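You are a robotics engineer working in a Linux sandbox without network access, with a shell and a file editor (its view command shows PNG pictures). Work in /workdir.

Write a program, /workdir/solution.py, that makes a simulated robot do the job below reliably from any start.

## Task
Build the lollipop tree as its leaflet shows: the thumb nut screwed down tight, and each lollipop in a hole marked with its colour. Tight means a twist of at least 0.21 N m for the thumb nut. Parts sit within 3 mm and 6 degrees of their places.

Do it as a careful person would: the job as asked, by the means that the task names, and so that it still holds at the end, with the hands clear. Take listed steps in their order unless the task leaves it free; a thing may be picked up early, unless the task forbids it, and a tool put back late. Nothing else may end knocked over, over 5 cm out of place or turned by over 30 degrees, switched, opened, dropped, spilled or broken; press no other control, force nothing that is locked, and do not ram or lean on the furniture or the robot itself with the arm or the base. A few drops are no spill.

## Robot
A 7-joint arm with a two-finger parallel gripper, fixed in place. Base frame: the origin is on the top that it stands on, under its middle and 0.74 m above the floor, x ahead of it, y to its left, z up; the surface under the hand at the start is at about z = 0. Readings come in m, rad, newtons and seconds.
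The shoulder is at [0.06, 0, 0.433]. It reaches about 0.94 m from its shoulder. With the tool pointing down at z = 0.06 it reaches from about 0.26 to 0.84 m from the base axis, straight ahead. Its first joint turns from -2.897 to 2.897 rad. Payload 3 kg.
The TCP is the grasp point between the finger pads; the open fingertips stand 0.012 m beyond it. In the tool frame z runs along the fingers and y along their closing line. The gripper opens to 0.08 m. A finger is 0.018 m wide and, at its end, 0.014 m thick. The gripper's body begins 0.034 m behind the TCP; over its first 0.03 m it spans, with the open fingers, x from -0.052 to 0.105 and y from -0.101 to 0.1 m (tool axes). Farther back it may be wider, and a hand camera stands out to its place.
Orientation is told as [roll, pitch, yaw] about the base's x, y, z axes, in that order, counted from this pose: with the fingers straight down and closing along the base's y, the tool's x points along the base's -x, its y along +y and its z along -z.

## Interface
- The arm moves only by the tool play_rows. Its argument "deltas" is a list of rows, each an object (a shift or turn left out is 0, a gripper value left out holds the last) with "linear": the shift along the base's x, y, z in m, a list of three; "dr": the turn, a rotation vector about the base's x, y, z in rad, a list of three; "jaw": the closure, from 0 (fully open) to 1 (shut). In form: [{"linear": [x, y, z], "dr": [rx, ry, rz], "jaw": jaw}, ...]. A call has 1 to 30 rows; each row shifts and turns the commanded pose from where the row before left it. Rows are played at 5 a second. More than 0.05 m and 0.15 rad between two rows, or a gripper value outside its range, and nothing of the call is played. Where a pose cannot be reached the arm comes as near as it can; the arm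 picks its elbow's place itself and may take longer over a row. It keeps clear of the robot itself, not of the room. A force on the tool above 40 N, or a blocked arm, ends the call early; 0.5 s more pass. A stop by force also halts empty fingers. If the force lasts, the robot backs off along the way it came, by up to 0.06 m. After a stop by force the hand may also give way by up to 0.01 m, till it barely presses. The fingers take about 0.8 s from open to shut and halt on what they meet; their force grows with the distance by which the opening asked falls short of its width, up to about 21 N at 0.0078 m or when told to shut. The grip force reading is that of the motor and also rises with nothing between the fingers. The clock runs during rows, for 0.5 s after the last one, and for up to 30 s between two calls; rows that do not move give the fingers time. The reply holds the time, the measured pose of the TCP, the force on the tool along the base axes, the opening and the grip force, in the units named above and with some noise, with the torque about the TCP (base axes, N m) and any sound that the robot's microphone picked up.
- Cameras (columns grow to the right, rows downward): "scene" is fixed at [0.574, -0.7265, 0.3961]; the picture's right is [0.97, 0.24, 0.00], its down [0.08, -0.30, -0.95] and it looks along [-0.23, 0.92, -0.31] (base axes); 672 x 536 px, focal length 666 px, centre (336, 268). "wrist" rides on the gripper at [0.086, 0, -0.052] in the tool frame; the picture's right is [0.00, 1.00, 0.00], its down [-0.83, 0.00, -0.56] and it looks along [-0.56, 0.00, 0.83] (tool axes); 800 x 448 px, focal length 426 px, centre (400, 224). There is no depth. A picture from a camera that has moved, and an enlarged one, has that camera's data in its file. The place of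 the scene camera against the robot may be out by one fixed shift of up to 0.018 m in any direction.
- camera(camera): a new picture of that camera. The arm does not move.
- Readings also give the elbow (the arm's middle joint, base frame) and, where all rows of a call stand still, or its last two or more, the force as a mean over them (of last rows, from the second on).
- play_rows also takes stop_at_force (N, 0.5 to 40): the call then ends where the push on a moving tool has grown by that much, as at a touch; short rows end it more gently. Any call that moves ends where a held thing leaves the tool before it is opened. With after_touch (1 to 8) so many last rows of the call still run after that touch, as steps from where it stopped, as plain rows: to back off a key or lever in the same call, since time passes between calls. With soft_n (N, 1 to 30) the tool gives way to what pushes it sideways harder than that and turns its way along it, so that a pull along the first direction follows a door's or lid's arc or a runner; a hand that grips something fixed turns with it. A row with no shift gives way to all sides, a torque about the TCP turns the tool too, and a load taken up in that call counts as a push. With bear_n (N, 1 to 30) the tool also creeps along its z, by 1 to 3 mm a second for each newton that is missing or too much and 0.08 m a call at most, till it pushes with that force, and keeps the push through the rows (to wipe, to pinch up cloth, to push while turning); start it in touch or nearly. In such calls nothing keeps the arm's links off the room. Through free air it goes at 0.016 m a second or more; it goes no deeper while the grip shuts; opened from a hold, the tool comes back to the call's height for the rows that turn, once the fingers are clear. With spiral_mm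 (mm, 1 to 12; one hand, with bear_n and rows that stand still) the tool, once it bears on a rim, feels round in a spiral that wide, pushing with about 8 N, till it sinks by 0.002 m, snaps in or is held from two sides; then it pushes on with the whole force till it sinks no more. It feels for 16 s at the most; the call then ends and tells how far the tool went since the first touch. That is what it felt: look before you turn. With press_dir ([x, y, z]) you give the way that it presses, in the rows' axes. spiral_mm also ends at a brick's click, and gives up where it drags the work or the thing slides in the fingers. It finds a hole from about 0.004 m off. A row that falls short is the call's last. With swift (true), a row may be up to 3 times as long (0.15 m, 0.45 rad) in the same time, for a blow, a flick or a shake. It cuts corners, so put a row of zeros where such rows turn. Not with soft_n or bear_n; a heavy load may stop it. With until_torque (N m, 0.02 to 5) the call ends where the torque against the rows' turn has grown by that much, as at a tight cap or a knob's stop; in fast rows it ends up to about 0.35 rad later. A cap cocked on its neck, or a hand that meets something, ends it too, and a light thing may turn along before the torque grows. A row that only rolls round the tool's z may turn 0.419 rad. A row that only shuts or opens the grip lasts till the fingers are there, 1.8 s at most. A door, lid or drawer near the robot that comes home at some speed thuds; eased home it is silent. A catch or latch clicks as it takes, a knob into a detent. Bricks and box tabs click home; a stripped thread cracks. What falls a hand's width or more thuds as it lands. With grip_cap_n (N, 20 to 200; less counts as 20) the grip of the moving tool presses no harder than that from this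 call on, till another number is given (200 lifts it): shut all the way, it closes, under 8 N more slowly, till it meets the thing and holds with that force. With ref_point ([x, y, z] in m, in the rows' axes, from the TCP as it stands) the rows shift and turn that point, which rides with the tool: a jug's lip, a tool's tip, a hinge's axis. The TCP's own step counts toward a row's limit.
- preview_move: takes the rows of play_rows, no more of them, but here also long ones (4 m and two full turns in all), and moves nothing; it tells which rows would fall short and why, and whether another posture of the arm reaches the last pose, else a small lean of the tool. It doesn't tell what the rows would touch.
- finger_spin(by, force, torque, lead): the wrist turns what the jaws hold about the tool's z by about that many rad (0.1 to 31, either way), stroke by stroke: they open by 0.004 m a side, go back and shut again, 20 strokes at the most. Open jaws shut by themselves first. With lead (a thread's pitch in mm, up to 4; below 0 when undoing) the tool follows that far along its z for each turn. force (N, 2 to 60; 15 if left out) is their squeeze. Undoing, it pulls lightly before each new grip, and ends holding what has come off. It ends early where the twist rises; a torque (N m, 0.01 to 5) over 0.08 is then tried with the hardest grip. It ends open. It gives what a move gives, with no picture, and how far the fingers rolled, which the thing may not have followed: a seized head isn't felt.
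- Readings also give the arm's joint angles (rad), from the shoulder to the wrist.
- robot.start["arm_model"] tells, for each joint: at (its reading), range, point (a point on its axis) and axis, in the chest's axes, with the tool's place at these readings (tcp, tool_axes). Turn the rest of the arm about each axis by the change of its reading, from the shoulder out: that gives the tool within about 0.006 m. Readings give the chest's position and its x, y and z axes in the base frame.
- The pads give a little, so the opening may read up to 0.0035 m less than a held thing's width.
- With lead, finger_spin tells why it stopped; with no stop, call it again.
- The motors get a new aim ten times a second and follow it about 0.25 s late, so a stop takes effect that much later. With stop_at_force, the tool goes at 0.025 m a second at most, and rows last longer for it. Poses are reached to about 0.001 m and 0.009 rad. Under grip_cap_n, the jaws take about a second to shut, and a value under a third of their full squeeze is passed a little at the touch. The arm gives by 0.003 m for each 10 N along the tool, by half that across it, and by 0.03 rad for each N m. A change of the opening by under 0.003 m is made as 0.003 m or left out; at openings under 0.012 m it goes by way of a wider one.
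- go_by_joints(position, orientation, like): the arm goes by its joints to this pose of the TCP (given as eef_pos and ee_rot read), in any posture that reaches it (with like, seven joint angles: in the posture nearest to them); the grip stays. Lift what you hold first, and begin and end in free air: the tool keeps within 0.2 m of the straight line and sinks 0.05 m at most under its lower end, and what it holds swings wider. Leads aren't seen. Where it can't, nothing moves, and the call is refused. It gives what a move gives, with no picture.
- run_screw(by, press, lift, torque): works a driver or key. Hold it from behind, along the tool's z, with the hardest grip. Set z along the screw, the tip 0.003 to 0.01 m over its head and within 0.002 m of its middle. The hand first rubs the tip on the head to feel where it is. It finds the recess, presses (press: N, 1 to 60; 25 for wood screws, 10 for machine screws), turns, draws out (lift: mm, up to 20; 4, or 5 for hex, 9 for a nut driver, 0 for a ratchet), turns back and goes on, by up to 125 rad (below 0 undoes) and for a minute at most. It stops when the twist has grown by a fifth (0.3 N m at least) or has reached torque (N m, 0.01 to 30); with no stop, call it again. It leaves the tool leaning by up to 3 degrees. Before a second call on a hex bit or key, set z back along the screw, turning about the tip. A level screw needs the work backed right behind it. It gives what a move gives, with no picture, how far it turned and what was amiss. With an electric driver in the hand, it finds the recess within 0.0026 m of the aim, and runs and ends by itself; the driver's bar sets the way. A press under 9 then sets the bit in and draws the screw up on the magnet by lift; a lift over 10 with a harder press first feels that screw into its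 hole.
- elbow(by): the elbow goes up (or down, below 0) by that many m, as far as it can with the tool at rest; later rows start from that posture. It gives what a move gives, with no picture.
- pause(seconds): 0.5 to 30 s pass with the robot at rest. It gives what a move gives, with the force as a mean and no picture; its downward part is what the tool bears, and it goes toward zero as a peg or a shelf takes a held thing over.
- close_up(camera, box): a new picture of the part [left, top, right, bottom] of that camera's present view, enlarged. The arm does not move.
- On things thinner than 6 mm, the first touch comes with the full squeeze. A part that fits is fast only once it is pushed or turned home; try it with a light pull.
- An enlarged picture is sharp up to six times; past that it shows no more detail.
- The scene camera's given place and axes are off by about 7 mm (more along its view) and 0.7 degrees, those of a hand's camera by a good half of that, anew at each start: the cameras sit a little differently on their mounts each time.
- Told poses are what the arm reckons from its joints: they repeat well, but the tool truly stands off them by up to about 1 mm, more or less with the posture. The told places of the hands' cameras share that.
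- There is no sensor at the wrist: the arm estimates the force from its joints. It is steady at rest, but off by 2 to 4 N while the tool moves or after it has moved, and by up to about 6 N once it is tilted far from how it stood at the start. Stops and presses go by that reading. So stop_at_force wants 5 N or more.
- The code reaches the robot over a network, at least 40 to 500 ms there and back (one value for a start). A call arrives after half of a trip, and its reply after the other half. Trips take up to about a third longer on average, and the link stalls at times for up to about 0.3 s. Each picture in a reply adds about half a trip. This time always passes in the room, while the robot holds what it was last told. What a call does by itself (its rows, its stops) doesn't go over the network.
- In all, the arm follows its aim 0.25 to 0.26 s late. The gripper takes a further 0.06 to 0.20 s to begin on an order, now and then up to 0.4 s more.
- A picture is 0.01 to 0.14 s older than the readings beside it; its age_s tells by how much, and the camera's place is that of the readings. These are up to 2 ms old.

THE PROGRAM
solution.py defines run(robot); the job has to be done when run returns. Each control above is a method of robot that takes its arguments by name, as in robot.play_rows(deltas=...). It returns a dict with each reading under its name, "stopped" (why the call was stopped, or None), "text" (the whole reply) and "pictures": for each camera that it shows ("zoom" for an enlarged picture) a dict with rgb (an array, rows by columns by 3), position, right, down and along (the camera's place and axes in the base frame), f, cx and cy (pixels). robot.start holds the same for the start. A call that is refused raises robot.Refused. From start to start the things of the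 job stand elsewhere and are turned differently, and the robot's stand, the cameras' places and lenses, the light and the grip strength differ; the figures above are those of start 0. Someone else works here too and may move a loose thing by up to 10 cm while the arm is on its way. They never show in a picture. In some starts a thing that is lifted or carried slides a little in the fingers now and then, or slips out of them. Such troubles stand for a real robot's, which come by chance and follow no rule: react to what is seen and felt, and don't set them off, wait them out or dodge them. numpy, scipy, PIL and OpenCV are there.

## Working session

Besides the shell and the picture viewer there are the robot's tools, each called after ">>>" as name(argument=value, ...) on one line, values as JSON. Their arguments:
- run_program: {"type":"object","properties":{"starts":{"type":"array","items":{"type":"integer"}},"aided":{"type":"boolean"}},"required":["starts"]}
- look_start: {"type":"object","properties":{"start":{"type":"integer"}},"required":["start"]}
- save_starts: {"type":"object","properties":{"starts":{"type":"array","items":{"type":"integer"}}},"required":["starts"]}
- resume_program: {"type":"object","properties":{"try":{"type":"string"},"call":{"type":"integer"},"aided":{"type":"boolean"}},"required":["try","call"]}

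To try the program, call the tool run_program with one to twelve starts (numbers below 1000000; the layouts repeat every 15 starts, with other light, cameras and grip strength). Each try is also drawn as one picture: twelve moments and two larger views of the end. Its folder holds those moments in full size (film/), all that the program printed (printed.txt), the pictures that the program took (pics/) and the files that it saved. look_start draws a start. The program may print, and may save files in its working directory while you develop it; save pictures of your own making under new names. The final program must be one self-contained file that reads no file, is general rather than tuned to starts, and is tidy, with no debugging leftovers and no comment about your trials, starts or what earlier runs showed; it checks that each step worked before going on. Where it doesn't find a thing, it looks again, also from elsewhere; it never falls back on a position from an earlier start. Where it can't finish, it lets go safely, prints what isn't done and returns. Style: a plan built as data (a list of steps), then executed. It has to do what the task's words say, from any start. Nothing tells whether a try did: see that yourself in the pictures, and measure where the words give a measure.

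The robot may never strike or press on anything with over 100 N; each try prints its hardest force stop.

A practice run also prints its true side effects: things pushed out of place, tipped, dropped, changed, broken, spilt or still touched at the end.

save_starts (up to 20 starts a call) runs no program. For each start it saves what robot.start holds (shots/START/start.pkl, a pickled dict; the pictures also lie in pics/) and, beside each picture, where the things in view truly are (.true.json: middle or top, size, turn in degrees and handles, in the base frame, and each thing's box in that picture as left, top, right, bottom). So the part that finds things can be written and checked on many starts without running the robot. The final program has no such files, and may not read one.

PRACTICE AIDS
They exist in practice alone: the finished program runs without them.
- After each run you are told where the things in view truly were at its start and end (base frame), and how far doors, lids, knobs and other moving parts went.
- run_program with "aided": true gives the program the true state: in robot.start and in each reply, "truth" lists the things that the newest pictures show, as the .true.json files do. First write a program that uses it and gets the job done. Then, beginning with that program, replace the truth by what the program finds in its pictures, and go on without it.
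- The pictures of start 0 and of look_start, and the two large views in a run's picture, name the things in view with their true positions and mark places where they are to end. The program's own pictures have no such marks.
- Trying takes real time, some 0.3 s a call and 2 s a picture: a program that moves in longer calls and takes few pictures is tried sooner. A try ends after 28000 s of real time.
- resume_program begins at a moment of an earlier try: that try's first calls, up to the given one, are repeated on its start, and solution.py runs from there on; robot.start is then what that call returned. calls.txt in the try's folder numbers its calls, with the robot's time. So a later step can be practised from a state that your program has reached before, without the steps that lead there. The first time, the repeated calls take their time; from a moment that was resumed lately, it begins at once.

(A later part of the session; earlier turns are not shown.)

```bash
cd /workdir; cat src/b_arm.py src/c_robot.py
```

```text
# ---------------------------------------------------------------- the arm's kinematics

DOWN = np.diag([-1.0, 1.0, -1.0])
SHOULDER = np.array([0.06, 0.0, 0.433])
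UPPER_ARM, FOREARM, ELBOW_OFFSET, WRIST_OFFSET, TOOL_LENGTH = 0.316, 0.384, 0.0825, 0.088, 0.207
LINKS = ((0, 0, 0), (0, 0, -1), (0, UPPER_ARM, 1), (ELBOW_OFFSET, 0, 1),
         (-ELBOW_OFFSET, FOREARM, -1), (0, 0, 1), (WRIST_OFFSET, 0, 1))
JOINT_SIGN = np.array([1, 1, 1, -1, 1, -1, 1.0])
JOINT_ZERO = np.array([0, 0, 0, 0, 0, np.pi, np.pi / 4])
JOINT_LOW = np.array([-2.862, -1.727, -2.862, 0.5, -2.862, -0.575, -3.647])
JOINT_HIGH = np.array([2.862, 1.727, 2.862, 3.036, 2.862, 3.124, 2.076])
FLANGE_TURN = 0.75 * np.pi
DRAWN_IN = np.array([-0.3, 0.0, 2.5, 0.0, 0.94])  # joints 2 to 6 with the hand high and near, pointing down


def link_frames(q):
    """Place and axes of the seven links and of the tool, for any number of postures."""
    angles = np.asarray(q, float) * JOINT_SIGN + JOINT_ZERO
    axes = np.broadcast_to(np.eye(3), angles.shape[:-1] + (3, 3))
    place, frames = SHOULDER, []
    for k, (across, along, twist) in enumerate(LINKS):
        place = place + across * axes[..., 0]
        axes = axes @ rx(twist * np.pi / 2)
        place = place + along * axes[..., 2]
        axes = axes @ rz(angles[..., k])
        frames.append((place, axes))
    return frames + [(place + TOOL_LENGTH * axes[..., 2], axes @ rz(FLANGE_TURN))]


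def tool_pose(q):
    return link_frames(q)[-1]


def joint_room(q):
    return np.minimum(q - JOINT_LOW, JOINT_HIGH - q).min(-1)


def inverse_kinematics(places, axes, samples=48):
    """Postures that reach the tool poses, over a sweep of the last joint, and whose pose each is."""
    last = np.linspace(JOINT_LOW[6] + 0.08, JOINT_HIGH[6] - 0.08, samples) + JOINT_ZERO[6]
    owner, t7 = grid(np.arange(len(places)), last)
    link6 = axes[owner] @ rz(-FLANGE_TURN - t7) @ rx(-np.pi / 2)
    to_shoulder = SHOULDER - places[owner] + TOOL_LENGTH * axes[owner, :, 2] + WRIST_OFFSET * link6[..., 0]
    upper, fore = np.hypot(ELBOW_OFFSET, UPPER_ARM), np.hypot(ELBOW_OFFSET, FOREARM)
    cosine = (upper ** 2 + fore ** 2 - norm(to_shoulder) ** 2) / (2 * upper * fore)
    t4 = (np.arccos(np.clip(cosine, -1, 1)) + np.arctan2(-UPPER_ARM, -ELBOW_OFFSET)
          - np.arctan2(FOREARM, -ELBOW_OFFSET))
    x4 = ELBOW_OFFSET * (1 - np.cos(t4)) - UPPER_ARM * np.sin(t4)
    y4 = ELBOW_OFFSET * np.sin(t4) - UPPER_ARM * np.cos(t4) - FOREARM
    v6 = np.einsum("nji,nj->ni", link6, to_shoulder)
    keep = (np.abs(cosine) < 1) & (np.abs(v6[:, 2]) < np.abs(x4))
    owner, t7, link6, t4, x4, y4, v6 = (a[keep] for a in (owner, t7, link6, t4, x4, y4, v6))
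    angle, found = np.arcsin(v6[:, 2] / x4), []
    for t5 in (angle, wrap(np.pi - angle)):
        t6 = (np.arctan2(y4, x4 * np.cos(t5)) - bearing(v6) + 1) % (2 * np.pi) - 1
        link3 = link6 @ rz(-t6) @ ry(-t5) @ rz(-t4) @ rx(-np.pi / 2)
        t1, t2 = bearing(link3[:, :, 2]), np.arccos(np.clip(link3[:, 2, 2], -1, 1))
        t3 = np.arctan2(link3[:, 2, 1], -link3[:, 2, 0])
        for shoulder in ((t1, t2, t3), (wrap(t1 + np.pi), -t2, wrap(t3 + np.pi))):
            found.append(np.stack([*shoulder, t4, t5, t6, t7], -1))
    q = (np.concatenate(found) - JOINT_ZERO) * JOINT_SIGN
    keep = joint_room(q) > 0.01
    return q[keep], np.tile(owner, 4)[keep]


def jacobian(frames):
    """How the tool shifts and, weighed as a length, turns with each joint."""
    hinges = np.stack([axes[..., 2] for _, axes in frames[:7]], -2) * JOINT_SIGN[:, None]
    levers = np.stack([frames[-1][0] - place for place, _ in frames[:7]], -2)
    return np.swapaxes(np.concatenate([np.cross(hinges, levers), 0.3 * hinges], -1), -1, -2)


def force_noise(q):
    """Newtons by which the felt force errs for a newton metre in the joints; large near a singular posture."""
    matrix = jacobian(link_frames(q))
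    spread = np.linalg.inv(matrix @ np.swapaxes(matrix, -1, -2) + 1e-7 * np.eye(6))
    return np.sqrt(np.trace(spread[..., :3, :3], axis1=-2, axis2=-1))


def settle(q, place, axes):
    """The posture near q that reaches a nearby tool pose, as the arm would track it, or None."""
    q = np.array(q, float)
    for _ in range(12):
        frames = link_frames(q)
        error = np.concatenate([place - frames[-1][0], 0.3 * turn_between(frames[-1][1], axes)])
        if norm(error) < 1e-4:
            return q
        matrix = jacobian(frames)
        matrix[:, np.minimum(q - JOINT_LOW, JOINT_HIGH - q) < 0.005] *= 0.05
        step = matrix.T @ np.linalg.solve(matrix @ matrix.T + 1e-5 * np.eye(6), error)
        q = np.clip(q + step / max(1.0, np.abs(step).max() / 0.3), JOINT_LOW, JOINT_HIGH)
    return None


def track(q, places, axes):
    """Postures along straight tool moves through the places, or None where the arm cannot follow."""
    postures, here = [np.array(q, float)], tool_pose(q)[0]
    for there in places:
        for place in np.linspace(here, there, int(norm(there - here) / 0.012) + 2)[1:]:
            q = settle(postures[-1], place, axes)
            if q is None or np.abs(q - postures[-1]).max() > 0.25:
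                return None
            postures.append(q)
        here = there
    return np.array(postures)


def awkwardness(q):
    """A cost that grows near joint limits, with a stretched or swung-out elbow and a flipped wrist."""
    room = np.minimum(q - JOINT_LOW, JOINT_HIGH - q)
    return ((np.maximum(0, 1 - room / 0.3) ** 2).sum(-1) + 0.12 * q[..., 2] ** 2 + 0.04 * q[..., 4] ** 2
            + np.maximum(0, 0.9 - q[..., 3]) + np.maximum(0, -0.5 - q[..., 1]))


# ---------------------------------------------------------------- shapes and clearances

def span(x, y, z, axes=np.eye(3)):
    """A box from its extents: middle, half sizes and axes."""
    extents = np.array([x, y, z], float)
    return extents.mean(1), np.abs(extents[:, 1] - extents[:, 0]) / 2, axes


def placed(box, place, axes):
    return place + axes @ box[0], box[1], axes @ box[2]


def box_edges(box, step):
    middle, half, axes = box
    points = [np.insert(np.array(corner, float), k, t)
              for k in range(3) for corner in product((-1, 1), repeat=2)
              for t in np.linspace(-1, 1, int(2 * half[k] / step) + 2)]
    return middle + (np.unique(points, axis=0) * half) @ axes.T


def balls_at(points, radius):
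    points = np.reshape(points, (-1, 3))
    return np.column_stack([points, np.broadcast_to(radius, len(points))])


def box_distance(points, box):
    """Signed distance to a box; points are columns."""
    middle, half, axes = (np.float32(a) for a in box)
    over = np.abs(axes.T @ points - (middle @ axes)[:, None]) - half[:, None]
    return np.sqrt((np.maximum(over, 0) ** 2).sum(0)) + np.minimum(over.max(0), 0)


def drum_distance(points, drum):
    """Signed distance to an upright cylinder; points are columns."""
    x, y, radius, bottom, top = np.float32(drum)
    side = np.sqrt((points[0] - x) ** 2 + (points[1] - y) ** 2) - radius
    end = np.abs(points[2] - (bottom + top) / 2) - (top - bottom) / 2
    return np.sqrt(np.maximum(side, 0) ** 2 + np.maximum(end, 0) ** 2) + np.minimum(np.maximum(side, end), 0)


def columns(points):
    return np.ascontiguousarray(np.reshape(points, (-1, 3)).T, np.float32)


def carried(places, axes, points):
    """Points given in a frame, for each of that frame's poses."""
    return places[..., None, :] + points @ np.swapaxes(axes, -1, -2)


@dataclass
class Shape:
    """Bulky parts as boxes and upright cylinders; thin parts and edges as balls."""
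    boxes: list = field(default_factory=list)
    drums: list = field(default_factory=list)
    balls: np.ndarray = field(default_factory=lambda: np.zeros((0, 4)))

    def __add__(self, other):
        return Shape(self.boxes + other.boxes, self.drums + other.drums, np.vstack([self.balls, other.balls]))

    @staticmethod
    def edged(*boxes):
        return Shape(list(boxes), balls=balls_at(np.vstack([box_edges(box, 0.012) for box in boxes]), 0.0))

    def grown(self, margin):
        return Shape([(middle, half + margin, axes) for middle, half, axes in self.boxes],
                     [np.add(drum, (0, 0, margin, -margin, margin)) for drum in self.drums],
                     self.balls + (0, 0, 0, margin))

    def widened(self, margin):
        """Where its cylinders can be after a shift over the table."""
        return Shape(drums=[np.add(drum, (0, 0, margin, 0, 0)) for drum in self.drums])

    def around(self, point, reach, lowest=0.0):
        """The parts within reach of a point, without the balls below a height."""
        column = columns(point)
        return Shape([b for b in self.boxes if box_distance(column, b)[0] < reach],
                     [d for d in self.drums if drum_distance(column, d)[0] < reach],
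                     self.balls[(norm(self.balls[:, :3] - point) < reach) & (self.balls[:, 2] >= lowest)])

    def solid_distance(self, points):
        column = columns(points)
        least = np.ones(column.shape[1], np.float32)
        for box in self.boxes:
            least = np.minimum(least, box_distance(column, box))
        for drum in self.drums:
            least = np.minimum(least, drum_distance(column, drum))
        return least.reshape(np.shape(points)[:-1])

    def hides(self, eyes, points):
        """Whether a bulky part stands between eyes and points."""
        shares = np.linspace(0, 1, 40)[1:, None] ** 1.5
        lines = points[..., None, :] + shares * (eyes - points)[..., None, :]
        return (self.solid_distance(lines) < 0).any(-1)

    def distance(self, points):
        least = self.solid_distance(points)
        if len(self.balls):
            column, middles = columns(points), np.float32(self.balls[:, :3])
            squares = (middles ** 2).sum(1)[:, None] - 2 * middles @ column + (column ** 2).sum(0)
            gaps = np.sqrt(np.maximum(squares, 0)) - np.float32(self.balls[:, 3:])
            least = np.minimum(least, gaps.min(0).reshape(least.shape))
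        return least


HAND_BOXES = (
    span((-0.021, 0.021), (-0.102, 0.102), (-0.05, -0.034)),
    span((-0.027, 0.027), (-0.103, 0.103), (-0.07, -0.05)),
    span((-0.032, 0.032), (-0.103, 0.103), (-0.106, -0.07)),
    span((-0.033, 0.033), (-0.092, 0.102), (-0.145, -0.106)),
    span((-0.052, -0.02), (-0.016, 0.016), (-0.081, -0.044)),
    span((0.03, 0.08), (-0.005, 0.005), (-0.096, -0.074)),
    span((0.078, 0.104), (-0.013, 0.013), (-0.078, -0.052), ry(rad(-34.2))),
)
HAND_POINTS = np.vstack([box_edges(box, 0.035) for box in HAND_BOXES])
HAND_MARGIN, ARM_MARGIN = 0.002, 0.012
FINGER_REACH = 0.012
LINK_BALLS = {
    2: np.array([(0, 0, -0.1, 0.06), (0.08, 0.06, 0, 0.058), (0.08, 0.02, 0, 0.058)]),
    3: np.array([(0, 0, 0.02, 0.058), (0, 0, 0.06, 0.058), (-0.08, 0.095, 0, 0.06)]),
    4: np.array([(0, 0, -0.22, 0.06), (0, 0.04, -0.18, 0.052), (0, 0.08, -0.13, 0.036),
                 (0, 0.085, -0.08, 0.036), (0, 0.055, 0, 0.058), (0, 0.08, 0, 0.055)]),
    5: np.array([(0, 0, 0, 0.058), (0.044, 0, 0, 0.056), (0.088, 0.035, 0, 0.054), (0.088, -0.015, 0, 0.054)]),
    6: np.array([(0, 0, 0.075, 0.048)]),
}
PLATE = span((-0.197, 0.148), (-0.131, 0.214), (0.064, 0.1))
PLATE_RIM = box_edges(PLATE, 0.012)
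STAND = Shape([PLATE, span((-0.095, 0.07), (-0.098, 0.096), (0.1, 0.125))],
              [(0, 0, 0.125, 0, 0.064), (0.06, 0, 0.076, 0.1, 0.17), (0.0, 0, 0.09, 0.1, 0.19),
               (0.06, 0, 0.066, 0.17, 0.24), (0.06, 0, 0.06, 0.24, 0.433)],
              balls_at(PLATE_RIM[PLATE_RIM[:, 0] > -0.1], 0.0))
POLE = Shape(drums=[(-0.162, 0.169, 0.045, 0.1, 1.6)])
OWN_BODY = STAND.grown(0.011) + POLE  # with the distance that the robot keeps from itself


@lru_cache(64)
def finger_boxes(gap):
    return [box for side in (1, -1) for box in (
        span((-0.009, 0.009), (side * gap / 2, side * (gap / 2 + 0.0145)), (-0.012, FINGER_REACH)),
        span((-0.0105, 0.0105), (side * (gap / 2 + 0.005), side * (gap / 2 + 0.026)), (-0.034, -0.014)))]


@lru_cache(64)
def finger_points(gap):
    return np.vstack([box_edges(box, 0.013) for box in finger_boxes(gap)])


def hand_height(places, axes, gap):
    """Least height of the hand over the table, for many tool poses."""
    body, fingers = ((axes[:, 2] @ points.T).min(1) for points in (HAND_POINTS, finger_points(gap)))
    return places[:, 2] + np.minimum(body - HAND_MARGIN, fingers)


def hand_clearance(room, places, axes, gap):
    """Least distance of the hand from the room, for many tool poses."""
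    if len(places) > 500:
        return np.concatenate([hand_clearance(room, places[k:k + 500], axes[k:k + 500], gap)
                               for k in range(0, len(places), 500)])
    least = np.ones(len(places))
    local = (room.balls[:, :3] - places[:, None]) @ axes
    for boxes, points, margin in ((HAND_BOXES, HAND_POINTS, HAND_MARGIN), (finger_boxes(gap), finger_points(gap), 0.0)):
        gaps = room.solid_distance(carried(places, axes, points)).min(1)
        if len(room.balls):
            gaps = np.minimum(gaps, (Shape(list(boxes)).solid_distance(local) - room.balls[:, 3]).min(1))
        least = np.minimum(least, gaps - margin)
    return least


def load_clearance(room, places, axes, load):
    """Distance from the room and the table of each ball that the hand carries (given in the tool's frame)."""
    middles = carried(places, axes, load[:, :3])
    return np.minimum(room.distance(middles), middles[..., 2]) - load[:, 3]


def arm_clearance(room, q):
    """Least distance of the arm's links from the room, and of its wrist and hand from its own body."""
    frames = link_frames(q)
    middles = np.concatenate([carried(*frames[k], b[:, :3]) for k, b in LINK_BALLS.items()], 1)
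    radii = np.concatenate([b[:, 3] for b in LINK_BALLS.values()])
    gaps = np.minimum((room + POLE).distance(middles), middles[..., 2]) - radii - ARM_MARGIN
    outer = len(LINK_BALLS[2]) + len(LINK_BALLS[3])
    points = np.concatenate([middles[:, outer:], carried(*frames[-1], HAND_POINTS[::3])], 1)
    sizes = np.concatenate([radii[outer:], np.full(len(HAND_POINTS[::3]), 0.006)])
    own, offsets = STAND.solid_distance(points), points - SHOULDER
    own[:, len(LINK_BALLS[4]):len(radii) - outer] -= 0.016
    for link, low, high in ((1, -0.07, 0.07), (2, 0.0, 0.15)):
        axis = frames[link][1][:, None, :, 2]
        along = np.clip((offsets * axis).sum(-1), low, high)
        own = np.minimum(own, norm(offsets - along[..., None] * axis) - 0.074)
    return gaps.min(1), (own - sizes).min(1)


def clearance(room, q, gap, load=None):
    """Least distance of the whole arm, and its load, from everything."""
    places, axes = tool_pose(q)
    gaps, own = arm_clearance(room, q)
    room = room + OWN_BODY
    found = [gaps, 3 * own, hand_clearance(room, places, axes, gap), hand_height(places, axes, gap)]
    return np.min(found + ([] if load is None else [load_clearance(room, places, axes, load).min(1)]), 0)


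def best_postures(room, places, axes, near=None):
    """For each tool pose the handiest clear posture and its cost (infinite where there is none)."""
    q, owner = inverse_kinematics(places, axes, 48 if len(places) > 50 else 96)
    best, costs = np.zeros((len(places), 7)), np.full(len(places), np.inf)
    cost = awkwardness(q) + (0 if near is None else 0.12 * np.abs(q - near).max(1))
    order = np.lexsort((cost, owner))
    rank = np.arange(len(order)) - np.searchsorted(owner[order], owner[order])
    for low, high in ((0, 4), (4, 16), (16, 200)):
        batch = order[(rank >= low) & (rank < high) & (cost[order] < costs[owner[order]] - 0.5)]
        if len(batch):
            gaps, own = arm_clearance(room, q[batch])
            total = (cost[batch] + np.maximum(0, 1 - gaps / 0.03) ** 2 + 2 * np.maximum(0, 1 - own / 0.03) ** 2
                     + np.clip(force_noise(q[batch]) / 10 - 0.9, 0, 3))
            for k in np.flatnonzero((gaps > 0) & (own > 0.003)):
                if total[k] < costs[owner[batch[k]]]:
                    costs[owner[batch[k]]], best[owner[batch[k]]] = total[k], q[batch[k]]
    return best, costs


def find_route(room, start, goal, gap, load=None):
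    """Postures between which straight joint moves stay clear, the goal last; None if there are none."""
    ends = np.array([start, goal])
    end_room = np.minimum(clearance(room, ends, gap, load), 0.025) - 0.002

    def clear(a, b):
        q = np.linspace(a, b, int(np.abs(b - a).max() / 0.035) + 3)
        places = tool_pose(q)[0]
        if (places[:, 2].min() < places[[0, -1], 2].min() - 0.03
                or norm(places - np.linspace(places[0], places[-1], len(q))).max() > 0.15):
            if np.abs(b - a).max() < 0.4:
                return None
            halves = clear(a, (a + b) / 2), clear((a + b) / 2, b)
            return None if None in halves else halves[0] + [(a + b) / 2] + halves[1]
        from_ends = np.abs(q[:, None] - ends).max(-1)
        needed = np.minimum(0.025, (end_room + 0.04 * np.maximum(0, from_ends - 0.1)).min(1))
        for part in (slice(3, None, 6), slice(None)):
            if len(q[part]) and (clearance(room, q[part], gap, load) < needed[part]).any():
                return None
        return []

    direct = clear(start, goal)
    if direct is not None:
        return direct + [goal]
    rng, nodes = np.random.default_rng(0), [start, goal]
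    for q in ends:
        place, axes = tool_pose(q)
        for rise in (0.06, 0.14, 0.24):
            path = track(q, [place + rise * UP], axes)
            nodes += [] if path is None else [path[-1]]
        nearby = np.clip(q + rng.normal(0, 0.18, (80, 7)), JOINT_LOW + 0.05, JOINT_HIGH - 0.05)
        nodes += list(nearby[np.argsort(-clearance(room, nearby, gap, load))[:6]])
    blocked, edges = {(0, 1)}, {}
    for spread in (0.0, 0.15, 0.3, 0.6):
        shares = np.clip(rng.uniform(-0.2, 1.2, (120, 2)), 0, 1)[:, [0, 0, 0, 0, 1, 1, 1]]
        trial = start + shares * (goal - start)
        trial[:, 1:6] += rng.uniform(0, 1, (len(trial), 2))[:, [0, 0, 0, 1, 1]] * (DRAWN_IN - trial[:, 1:6])
        trial = np.clip(trial + rng.normal(0, spread, trial.shape), JOINT_LOW + 0.1, JOINT_HIGH - 0.1)
        trial = trial[(tool_pose(trial)[0][:, 2] > 0.2) & (trial[:, 1] > -0.7)]
        nodes += list(trial[clearance(room, trial, gap, load) > 0.04][:25])
        steps = np.array(nodes)[:, None] - np.array(nodes)
        lengths = np.abs(steps).max(-1) + 0.2 * norm(steps) + 0.5
        for _ in range(120):
            for i, j in blocked:
                lengths[i, j] = lengths[j, i] = np.inf
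            chain = shortest_chain(lengths)
            if chain is None:
                break
            for i, j in pairwise(chain):
                if (i, j) not in edges:
                    edges[i, j] = clear(nodes[i], nodes[j])
                if edges[i, j] is None:
                    blocked.add((i, j))
                    break
            else:
                return [q for i, j in pairwise(chain) for q in edges[i, j] + [nodes[j]]]
    return None


def shortest_chain(lengths):
    """The cheapest chain of nodes from node 0 to node 1."""
    cost, before = lengths[0].copy(), np.zeros(len(lengths), int)
    for _ in range(5):
        through = cost[:, None] + lengths
        better = through.min(0) < cost
        cost[better], before[better] = through.min(0)[better], through.argmin(0)[better]
    if np.isinf(cost[1]):
        return None
    chain = [1]
    while chain[0] != 0:
        chain.insert(0, before[chain[0]])
    return chain




# ---------------------------------------------------------------- driving the robot

OPEN_GAP = 0.08


def floats(values):
    return [float(v) for v in values]


class Arm:
    """The robot, with its readings and its commanded pose kept track of; heights count from the table."""

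    def __init__(self, robot):
        self.robot, self.level = robot, 0.0
        self.note(robot.start)
        self.aim = self.place, self.axes

    def note(self, reply):
        self.place = reply["eef_pos"] + self.level * UP
        self.axes = Rotation.from_euler("xyz", reply["ee_rot"]).as_matrix() @ DOWN
        self.q, self.gap = np.array(reply["joint angles"]), reply["finger_gap"]

    def set_level(self, level):
        rise, self.level = (level - self.level) * UP, level
        self.place, self.aim = self.place + rise, (self.aim[0] + rise, self.aim[1])

    def call(self, control, **arguments):
        try:
            reply = getattr(self.robot, control)(**arguments)
        except self.robot.Refused as refusal:
            raise Trouble(f"{control} was refused: {refusal}") from None
        if "eef_pos" in reply:
            self.note(reply)
        return reply

    def play(self, rows, **options):
        """Plays rows, and tells whether they were cut short."""
        reply = self.call("play_rows", deltas=rows, **options)
        for row in rows:
            self.aim = self.aim[0] + row.get("linear", 0), turned(row.get("dr", (0, 0, 0))) @ self.aim[1]
        cut = reply["stopped"] is not None or "out of reach" in reply["text"]
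        if cut or "bear_n" in options:
            self.aim = self.place, self.axes
        return cut

    def move(self, places, axes=None, step=0.025, **options):
        """Straight legs through the places, turning on the first; tells whether they were cut short."""
        rows, turn = [], np.zeros(3) if axes is None else turn_between(self.aim[1], axes)
        for shift in np.diff(np.vstack([self.aim[0], places]), axis=0):
            count = int(max(norm(shift) / step, norm(turn) / 0.1)) + 1
            rows += [{"linear": floats(shift / count), "dr": floats(turn / count)}] * count
            turn = np.zeros(3)
        return any(self.play(rows[k:k + 30], **options) for k in range(0, len(rows), 30))

    def grip(self, gap):
        self.play([{"jaw": float(np.clip(1 - gap / OPEN_GAP, 0, 1))}])

    def go(self, start, goal):
        """A straight move of the joints, made in shorter legs where a long one is refused."""
        place, axes = tool_pose(goal)
        length = np.abs(goal - start).max()
        if length < 1.4:
            try:
                reply = self.call("go_by_joints", position=floats(place), like=floats(goal),
                                  orientation=floats(Rotation.from_matrix(axes @ DOWN).as_euler("xyz")))
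            except Trouble:
                if length < 0.3:
                    if self.move(place + self.level * UP, axes):
                        raise
                    return
            else:
                if reply["stopped"] is not None:
                    self.aim = self.place, self.axes
                    raise Trouble("the arm was stopped on its way")
                self.aim = place + self.level * UP, axes
                return
        for leg in pairwise(np.linspace(start, goal, max(2, int(length / 1.2) + 1) + 1)):
            self.go(*leg)
```

```bash
cd /workdir; cat src/g_bench.py src/i_hand.py
```

```text
# ---------------------------------------------------------------- the bench: what is known, and looking again

BUSY_SPACE = Shape([span((-2, 2), (-2, 2), (0, 0.2))])
OVERVIEW = ((-0.3, -0.36), (-0.3, -0.06), (0.03, -0.1), (0.36, -0.06), (0.36, -0.36), (0.03, -0.36))
INVENTORY = {"foot": 1, "nut": 1, "red": 4, "yellow": 4, "green": 4, **dict.fromkeys([*TIERS, *BLOCK_WIDTHS], 1)}


def camera_axes(azimuth, tilt, roll):
    """Axes of a camera that looks down, leaning by tilt so that it looks toward azimuth."""
    return rz(azimuth) @ ry(-tilt) @ rz(roll - azimuth) @ DOWN


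class Bench:
    """The things on the table and in the hand, as last seen."""

    def __init__(self, robot):
        self.arm = Arm(robot)
        self.camera = Camera(robot.start["pictures"]["wrist"], self.arm.place, self.arm.axes)
        self.leaflet, self.things, self.surveys = None, [], 0
        self.held, self.holds = None, None  # the thing in the hand, in the tool's frame, and the kind of its hold
        self.way_out = None  # the places by which the hand gets clear from where it is
        self.setbacks = []  # the visits that did not work out
        self.cleared_at = self.handy_at = None  # where the foot stood when it had room round it, and was within reach
        self.known = self.checked = self.post_measured = self.screwed_down = self.nut_tight = False

    def named(self, name):
        return [thing for thing in self.things if thing.name == name]

    def find(self, name):
        if not self.named(name):
            raise Trouble(f"the {name} was not found")
        return self.named(name)[0]

    def room(self, *without):
        fixtures = leaflet_shape(*self.leaflet) if self.leaflet else Shape()
        return sum((thing.shape() for thing in self.things if thing not in without), fixtures)

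    def on_post(self, thing):
        return any(norm((thing.place - foot.place)[:2]) < 0.006 for foot in self.named("foot"))

    def mounted(self, name):
        return any(self.on_post(tier) and abs(tier.place[2] - tier.kind.seat) < 0.003 for tier in self.named(name))

    def holes(self, colour):
        return [(tier, k) for name in TIERS if self.mounted(name) for tier in self.named(name)
                for k, (mark, _) in enumerate(tier.holes()) if mark == colour]

    def planted(self, colour):
        """For each hole of the colour, the lollipop that stands in it, or None."""
        return [next((lollipop for lollipop in self.named(colour) if seated_in(tier.holes()[k][1], lollipop)), None)
                for tier, k in self.holes(colour)]

    def in_blocks(self):
        """The lollipops that stand in a block, each with its block."""
        return {lollipop: block for lollipop, block in product(self.things, self.things)
                if isinstance(lollipop, Lollipop) and isinstance(block, Block) and lollipop.upright
                and block.shape().solid_distance(lollipop.shank) < 0}

    def loose(self, *colours):
        return [lollipop for colour in colours for lollipop in self.named(colour)
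                if lollipop not in [*self.planted(colour), *self.in_blocks()]]

    def route(self, goal):
        """Postures on the way to a goal; as far as the ends allow, it keeps out of where things could be moved to."""
        arm, room, ends = self.arm, self.room(), np.array([self.arm.q, goal])
        load = None if self.held is None else self.held.shape().balls
        berths = [BUSY_SPACE] + [thing.shape().widened(margin) for thing in self.things
                                 if isinstance(thing, (Foot, Tier)) for margin in (0.1, 0.05)]
        berths = [berth for berth in berths if clearance(berth, ends, arm.gap, load).min() > 0.005]
        return ((berths and find_route(sum(berths, room), *ends, arm.gap, load))
                or need(find_route(room, *ends, arm.gap, load), "get there"))

    def travel(self, goal):
        """Goes to a posture, and plans anew where the arm takes another posture than the planned one on the way."""
        route, plans = self.route(goal), 1
        while route:
            q = route.pop(0)
            self.arm.go(self.arm.q, q)
            if route and plans < 4 and np.abs(self.arm.q - q).max() > 0.4:
                route, plans = self.route(goal), plans + 1

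    def picture(self):
        picture = self.arm.call("camera", camera="wrist")["pictures"]["wrist"]
        return View(self.camera, picture, (self.arm.place, self.arm.axes), self.arm.gap)

    def zoom(self, view, points):
        """An enlarged picture of the part of the present view that holds the points."""
        pixels = view.project(points)
        half = np.maximum((np.ptp(pixels, axis=0) / view.size).max() / 2, 1 / 12).clip(0, 0.5) * view.size
        middle = np.clip((pixels.min(0) + pixels.max(0)) / 2, half, view.size - half)
        box = [int(v) for v in np.concatenate([middle - half, middle + half])]
        picture = self.arm.call("close_up", camera="wrist", box=box)["pictures"]["zoom"]
        return View(self.camera, picture, view.reading, view.gap)

    def look_at(self, target, distance, azimuth, tilt, roll, cost):
        """Takes a picture of the target from the handiest of the given sides, with the hand above everything."""
        room, axes = self.room() + BUSY_SPACE, camera_axes(azimuth, tilt, roll)
        places, tools = self.camera.hand_poses(target - np.reshape(distance, (-1, 1)) * axes[..., 2], axes)
        free = hand_clearance((room + OWN_BODY).around(target, 0.7, 0.1), places, tools, self.arm.gap) > 0.015
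        order = np.argsort(np.where(free, cost, np.inf))[:min(200, free.sum())]
        q, effort = best_postures(room, places[order], tools[order], self.arm.q)
        for k in np.argsort(effort + cost[order])[:min(4, np.isfinite(effort).sum())]:
            with suppress(NoWay):
                self.travel(q[k])
                return self.picture()
        raise NoWay("there is no free place to look from")

    def look_around(self):
        """Turns the hand on the spot, high over the table, until the leaflet is found."""
        arm, views = self.arm, []
        out = bearing(arm.place - SHOULDER)
        for reach, height in ((0.4, 0.46), (0.36, 0.56)):
            arm.move(at_height(SHOULDER + reach * heading(out), height), step=0.045)
            for wrist in (1.9, 0.63, -0.63, -1.9, -3.14):
                arm.go(arm.q, np.append(arm.q[:6], wrist))
                views.append(self.picture())
            self.camera.balance_on(views)
            with suppress(Trouble):
                self.leaflet = find_leaflet(views)
                return views
        raise Trouble("the leaflet was not found")

    def overview(self, slant):
        """Pictures that cover the table in front of the leaflet, from straight above or slanting toward the robot."""
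        place, yaw = self.leaflet
        azimuth, tilt, roll = grid(spins(45), rad([0, 10, 20, 30, 40]), yaw + spins(30))
        azimuth, tilt, roll = (a[(tilt > 0) | (azimuth == 0)] for a in (azimuth, tilt, roll))
        views, spots = [], [place + rz(yaw) @ (across, ahead, 0) for across, ahead in OVERVIEW]
        nearest = np.argmin(norm(np.array(spots) - self.arm.place)) if self.surveys else 0
        treetop = [foot.place + 0.1 * UP for foot in self.named("foot") if self.screwed_down]
        for target in spots[nearest:] + spots[:nearest] + treetop:
            sight = camera_axes(azimuth, tilt, roll)[..., 2]
            wanted = np.sin(slant) * heading(bearing(-target) + self.surveys % 3 - 1) - np.cos(slant) * UP
            hidden = STAND.hides(target - 0.44 * sight, target)
            cost = 2 * norm(sight - wanted) + 0.6 * np.abs(np.cos(roll - yaw)) + hidden
            with suppress(NoWay):
                views.append(self.look_at(target, 0.44, azimuth, tilt, roll, cost))
        return views

    def survey(self):
        """Finds all things afresh; while any is missing, looks from other sides too."""
        views = [] if self.leaflet else self.look_around()
        for slant in rad([0, 35]):
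            views += self.overview(slant)
            if not views:
                raise Trouble("the bench could not be looked at")
            if not self.surveys:
                self.leaflet = calibrate_on_bench(self.camera, views, self.leaflet)
                self.arm.set_level(self.camera.level)
            self.surveys += 1
            self.things = find_things(views, self.leaflet, self.screwed_down)
            if all(len(self.named(name)) == count for name, count in INVENTORY.items()):
                return

    def look_closely(self, thing, target, radius):
        """Enlarged pictures of the thing's surroundings from three sides."""
        azimuth, tilt, roll = grid(spins(30), rad([20, 35]), spins(30))
        eyes = target - 0.39 * camera_axes(azimuth, tilt, roll)[..., 2]
        cost, views = 5.0 * (self.room(thing) + STAND).hides(eyes, target) - 4 * tilt, []
        for side in bearing(target) + rad([-120, 0, 120]):
            with suppress(NoWay):
                view = self.look_at(target, 0.39, azimuth, tilt, roll, cost + 1.5 * np.abs(wrap(azimuth - side)))
                views.append(self.zoom(view, target + circle(radius)))
        return views

    def inspect_nut(self, nut):
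        """Notes how the loose nut lies."""
        if views := self.look_closely(nut, nut.middle, 0.03):
            seen = find_lean(views, nut)
            nut.place, nut.axes = seen.place, seen.axes

    def look_again(self, thing, view, freedoms=None, reaches=NEAR):
        """The thing as the view shows it now; as it was where the view cannot tell."""
        room = self.room(thing).around(thing.place, 0.4) + STAND
        close = isinstance(thing, Lollipop) and view.depth(thing.place) < 0.25
        model = thing.taken_as(WholeLollipop) if close else thing
        sidelong = close and thing.upright and view.eye[2] < thing.place[2] + 0.06
        freedoms = freedoms or (FREE if sidelong else model.slides)
        fitted = fit(model, [view], freedoms, reaches, (0.004, 0.06))
        found, due = support(fitted, view, room)
        if isinstance(thing, Tier) and found > 0.2 * due:
            fitted = fit(fitted.taken_as(GlossyTier), [view], freedoms, FINE, (0.002, 0.03))
            found, due = support(fitted, view, room)
        if due < 16:
            return thing
        if found < 0.5 * due:
            raise Trouble(f"the {thing.title} is not where it was")
        return fitted.taken_as(type(thing))

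    def move_tree(self, tier, moved):
        """Moves the whole tree along with one of its tiers."""
        turn = rz(moved.yaw - tier.yaw)
        offset = at_height(moved.place - turn @ tier.place, 0)
        near = [thing for thing in self.things if norm((thing.place - tier.place)[:2]) < 0.095]
        for thing in self.named("foot") + [thing for thing in near if thing.place[2] > 0.03]:
            thing.place, thing.axes = offset + turn @ thing.place, turn @ thing.axes

    def follow_tree(self, tier, view):
        """Measures a mounted tier, and with it the whole tree."""
        fitted = self.look_again(tier, view, UPRIGHT, WIDE[1:])
        if abs(fitted.place[2] - tier.kind.seat) > 0.004:
            raise Trouble(f"the {tier.name} is not in its seat")
        self.move_tree(tier, fitted)
        return fitted


# ---------------------------------------------------------------- taking and leaving things

EMPTY_GAP = 0.0012


@contextmanager
def trying(bench, visit):
    """Notes the visit as a setback if it ends in trouble, so that another one is chosen next time."""
    try:
        yield
    except Trouble:
        bench.setbacks.append(visit)
        raise


def come_in(bench, way, place, axes, short=0.0):
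    """Feels its way in from the end of a way to a pose, or to a little short of it."""
    arm, bench.way_out = bench.arm, place + way.shifts
    goal = place + short * unit(way.shifts[1])
    for _ in range(2):
        corners = bench.way_out[1:1 + present_leg(bench)][::-1]
        if not arm.move(np.vstack([corners, goal]), axes, stop_at_force=8) or norm(arm.place - goal) < 0.003:
            return
    raise Trouble("the hand met something on its way in")


def present_leg(bench):
    away, lengths = norm(bench.way_out - bench.arm.place), norm(np.diff(bench.way_out, axis=0))
    return int(np.argmin(away[:-1] + away[1:] - lengths))


def withdraw(bench, **options):
    if bench.way_out is not None:
        if bench.arm.move(bench.way_out[1 + present_leg(bench):], step=0.02, **options):
            raise Trouble("the hand was stopped on its way out")
        bench.way_out = None


def approach(bench, visit):
    """Brings the open fingers round a thing after a last look at it, and returns the thing as seen."""
    bench.arm.grip(visit.gap)
    bench.travel(visit.empty.q)
    seen = bench.look_again(visit.thing, bench.picture())
    come_in(bench, visit.empty, *tool_poses(seen.place, seen.axes, visit.held.place, visit.held.axes))
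    return seen


def take(bench, visit):
    with trying(bench, visit):
        arm, seen = bench.arm, approach(bench, visit)
        arm.grip(0)
        if arm.gap < EMPTY_GAP or abs(arm.gap - visit.holds.width) > 0.004:
            arm.grip(visit.gap)
            raise Trouble(f"the fingers did not get the {seen.title}")
        held = seen.seen_from(arm.place, arm.axes)
        bench.held, bench.holds = held.shifted((visit.held.place - held.place) * (0, 1, 0)), visit.holds
        bench.things.remove(visit.thing)
        bench.way_out = arm.aim[0] + visit.loaded.shifts
        withdraw(bench, **({"stop_at_force": 10} if isinstance(seen, (Tier, Nut)) and bench.on_post(seen) else {}))
        check_hold(bench)


def check_hold(bench):
    if bench.arm.gap < max(EMPTY_GAP, bench.holds.width - 0.005):
        raise Trouble(f"the {bench.held.title} slipped in the fingers")


def travel_to(bench, offers, what):
    """Carries the held thing to the start of the way in of the first visit that it can get to, and returns that."""
    for visit in islice(offers, 4):
        with suppress(NoWay):
            bench.travel(visit.loaded.q)
            return visit
    raise NoWay(f"there is no way to {what}")


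def carry(bench, offers):
    visit = travel_to(bench, offers, f"fit the {bench.held.title}")
    check_hold(bench)
    bench.held = visit.held
    return visit


def press_down(bench, place, step, force):
    """Goes down to a little below the place or to a touch, and tells how far above the place the tool stopped."""
    arm = bench.arm
    arm.move(at_height(arm.aim[0], place[2] - 0.006), step=step, stop_at_force=force)
    check_hold(bench)
    return arm.place[2] - place[2]


def let_go(bench, visit, thing):
    bench.arm.grip(visit.gap)
    bench.held = None
    bench.things.append(thing)
    bench.way_out = bench.arm.aim[0] + visit.empty.shifts
    withdraw(bench)


def put_down(bench):
    """Puts the held thing on a free part of the table, and returns it."""
    visit = travel_to(bench, layings(bench, bench.held, bench.holds), f"put the {bench.held.title} down")
    with suppress(Trouble):
        come_in(bench, visit.loaded, visit.place, visit.axes)
    thing = bench.held.moved(visit.place, visit.axes) if isinstance(bench.held, Tier) else visit.thing
    if isinstance(thing, Lollipop):
        thing = replace(thing, place=at_height(thing.place, HEAD_HEIGHT))
    let_go(bench, visit, thing)
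    return thing


def shift(bench, visit):
    """Moves a thing to where it is easy to take."""
    take(bench, visit)
    thing = put_down(bench)
    seen = bench.look_again(thing, bench.picture(), reaches=WIDE)
    thing.place, thing.axes = seen.place, seen.axes
    if isinstance(thing, Nut):
        bench.inspect_nut(thing)


def pick_of_neighbour(bench, things):
    """A visit by which a lollipop that keeps the hand from one of the things can be shifted, or None."""
    loose = bench.loose(*LOLLIPOP_COLOURS)
    for thing in things:
        visit = pick_for_shifting(bench, thing, bench.room(thing, *loose), 0.001)
        if visit:
            places = visit.place + np.vstack([np.linspace(0, way.shifts[1], 6) for way in (visit.empty, visit.loaded)])
            poses, load = (places, np.broadcast_to(visit.axes, (12, 3, 3))), visit.held.shape().balls
            gaps = {other: min(hand_clearance(other.shape(), *poses, visit.gap).min(),
                               (other.shape().distance(carried(*poses, load[:, :3])) - load[:, 3]).min())
                    for other in loose if other is not thing}
            for other in sorted((other for other in gaps if gaps[other] < 0.02), key=gaps.get):
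                pick = pick_for_shifting(bench, other, bench.room(other), 0.0005)
                if pick:
                    return pick
    return None


def make_room_for(bench, things):
    """Shifts one of the things, or a lollipop that is in their way, to where it is easy to take."""
    def pick_of_one(least, *ignored):
        return cheapest(pick_for_shifting(bench, thing, bench.room(thing, *ignored), least) for thing in things)

    shift(bench, need(pick_of_one(0.0015) or pick_of_neighbour(bench, things) or pick_of_one(-0.0005)
                      or pick_of_one(-0.0005, *bench.loose(*LOLLIPOP_COLOURS)), f"take the {things[0].title}"))


def empty_hand(bench):
    """Backs the hand out and puts down what it holds; what sticks on the post is let go there."""
    arm = bench.arm
    if bench.held is not None and bench.on_post(bench.held.moved(arm.place, arm.axes)):
        try:
            withdraw(bench, stop_at_force=10)
        except Trouble:
            arm.grip(bench.holds.gaps[-1])
            bench.held = None
    with suppress(Trouble):
        withdraw(bench)
    bench.way_out = None
    if bench.held is not None and arm.gap > EMPTY_GAP and not isinstance(bench.held, Foot):
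        with suppress(NoWay):
            put_down(bench)
    abandon(bench)


def take_stock(bench):
    """Gets the hand clear and empty, and looks at everything."""
    arm = bench.arm
    empty_hand(bench)
    for rise in (0.16, 0.1, 0.05) if arm.place[2] < 0.2 else ():
        path = track(arm.q, [arm.place + rise * UP], arm.axes)
        gaps = None if path is None else clearance(bench.room(), path, arm.gap)
        if path is not None and gaps.min() > min(gaps[0], 0.01) - 0.001:
            arm.move(arm.aim[0] + rise * UP)
            break
    bench.survey()
    for nut in bench.named("nut"):
        if not bench.on_post(nut):
            bench.inspect_nut(nut)
    bench.known, bench.checked, bench.post_measured = True, True, False


def abandon(bench):
    """Sets down what is still in the hand, straight below, and lifts the hand clear."""
    arm, held, bench.held = bench.arm, bench.held, None
    if held is not None and arm.gap > EMPTY_GAP:
        arm.move(at_height(arm.aim[0], 0.0), stop_at_force=6)
        arm.grip(bench.holds.gaps[0])
        arm.move(arm.aim[0] + 0.15 * UP)
```

```bash
cd /workdir/dev; cat ev.sh at.sh j3.py j4.py; ls ../runs | tail -20; ./ev.sh 041 | cut -c1-220 | head -80
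```

```text
#!/bin/bash
# events of a run
for d in /workdir/runs/$1*; do [ -f $d/trace.txt ] && mv $d/trace.txt $d/printed.txt; echo "## $(basename $d): $(grep -c '^   #' $d/printed.txt) calls, $(grep -c '^> shift @' $d/printed.txt) shifts, $(grep -c '^> survey' $d/printed.txt) surveys, $(grep '^< press_down' $d/printed.txt | awk '$3>0.0075' | wc -l) misses"
awk '/^   # /{n=$2} /looking again|^Not done|^The tree|Error|Traceback|KeyboardInt/{print "   @" n, $0}' $d/printed.txt | cut -c1-200; done
#!/bin/bash
# lines of a run between two calls
awk -v a=$2 -v b=$3 '/^   # /{n=$2} n>=a && n<=b' /workdir/runs/$1/printed.txt | sed -e 's/; the commanded pose now.*//' -e "s/'stop_at_force'/saf/" -e 's/play_rows//' -e 's/the force on the tool changed by as much as was asked/touch/' | cut -c1-${4:-170}
import pickle,sys,numpy as np
sys.path.insert(0,'/workdir/dev')
import main as M
np.set_printoptions(precision=3,suppress=True,linewidth=200)
log=pickle.load(open('/workdir/runs/%s/log.pkl'%sys.argv[1],'rb'))
for i in range(int(sys.argv[2]),int(sys.argv[3])+1):
    n,k,r=log[i]
    if isinstance(r,dict) and 'joint angles' in r:
        print(i,n,np.array(r['joint angles']),np.array(r['ee_rot']),np.array(r['moment']))
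        if n=='finger_spin' or 'spiral_mm' in k: print('     ',[l for l in r['text'].split('\n') if not l.startswith(('chest','elbow','joint','clock','eef_pos','ee_rot','ft_force','moment','finger_gap','grip_force'))])
import pickle,sys,glob,re,numpy as np
sys.path.insert(0,'/workdir/dev')
import main as M
np.set_printoptions(precision=2,suppress=True,linewidth=200)
for f in sorted(glob.glob('/workdir/runs/0[2-9]*/log.pkl')):
    if int(f.split('/')[3][:3])<int(sys.argv[1]): continue
    log=pickle.load(open(f,'rb'))
    q=np.array(log[0][2]['joint angles']);rows=[]
    for i,(n,k,r) in enumerate(log[:800]):
        if n=='finger_spin' and isinstance(r,dict):
            rows.append((i,q,np.array(r['joint angles']),re.search(r'rolled: (\S+)',r['text']).group(1),re.search(r'strokes: (\S+)',r['text']).group(1),(r['stopped'] or '')[:9],r['eef_pos'][2]))
        if isinstance(r,dict) and 'joint angles' in r: q=np.array(r['joint angles'])
    if rows:
        print(f.split('/')[3],rows[0][0],rows[0][1],'drift %.2f'%max(np.abs(r[2]-rows[0][1])[:6].max() for r in rows),' '.join('%s/%s%s(%.1f,z%.0f)'%(r[3][:4],r[4],{'the twist':'T','the force':'F!','':''}.get(r[5],r[5]),r[2][6],r[6]*1e3) for r in rows[:7]))
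039_start65
039_start66
039_start67
039_start68
039_start69
039_start70
039_start71
039_start72
040_start76
040_start79
040_start81
040_start83
040_start84
040_start87
041_start103
041_start109
041_start119
041_start90
041_start94
041_start99
## 041_start103: 556 calls, 7 shifts, 4 surveys, 1 misses
   @53 room round the foot: the green lollipop is not where it was; looking again
   @261 green lollipop 3 in its hole: the green lollipop is not where it was; looking again
   @556 The tree is built.
## 041_start109: 866 calls, 14 shifts, 12 surveys, 3 misses
   @47 room round the foot: the yellow lollipop is not where it was; looking again
   @80 room round the foot: the small tier is not where it was; looking again
   @252 the thumb nut screwed down: the nut did not settle on the stud; looking again
   @303 the thumb nut screwed down: the hand was stopped on its way out; looking again
   @345 the thumb nut screwed down: the hand was stopped on its way out; looking again
   @382 the thumb nut screwed down: the hand was stopped on its way out; looking again
   @419 the thumb nut screwed down: the hand was stopped on its way out; looking again
   @491 green lollipop 2 in its hole: the fingers did not get the green lollipop; looking again
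   @517 green lollipop 2 in its hole: the fingers did not get the green lollipop; looking again
   @692 red lollipop 3 in its hole: the red lollipop is not where it was; looking again
   @866 The tree is built.
## 041_start119: 684 calls, 7 shifts, 7 surveys, 4 misses
   @192 the lollipops out of the blocks: the red lollipop is not where it was; looking again
   @412 green lollipop 4 in its hole: the green lollipop is not where it was; looking again
   @684 The tree is built.
## 041_start90: 567 calls, 8 shifts, 3 surveys, 2 misses
   @94 room round the foot: the yellow lollipop is not where it was; looking again
   @567 The tree is built.
## 041_start94: 652 calls, 11 shifts, 4 surveys, 11 misses
   @111 room round the foot: the red lollipop is not where it was; looking again
   @188 the thumb nut screwed down: the arm was stopped on its way; looking again
   @652 The tree is built.
## 041_start99: 607 calls, 8 shifts, 6 surveys, 4 misses
   @52 room round the foot: there is no way to get there; looking again
   @156 room round the foot: the red lollipop is not where it was; looking again
   @209 the small tier on the post: the hand was stopped on its way out; looking again
   @362 green lollipop 4 in its hole: the green lollipop is not where it was; looking again
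   @607 The tree is built.
```

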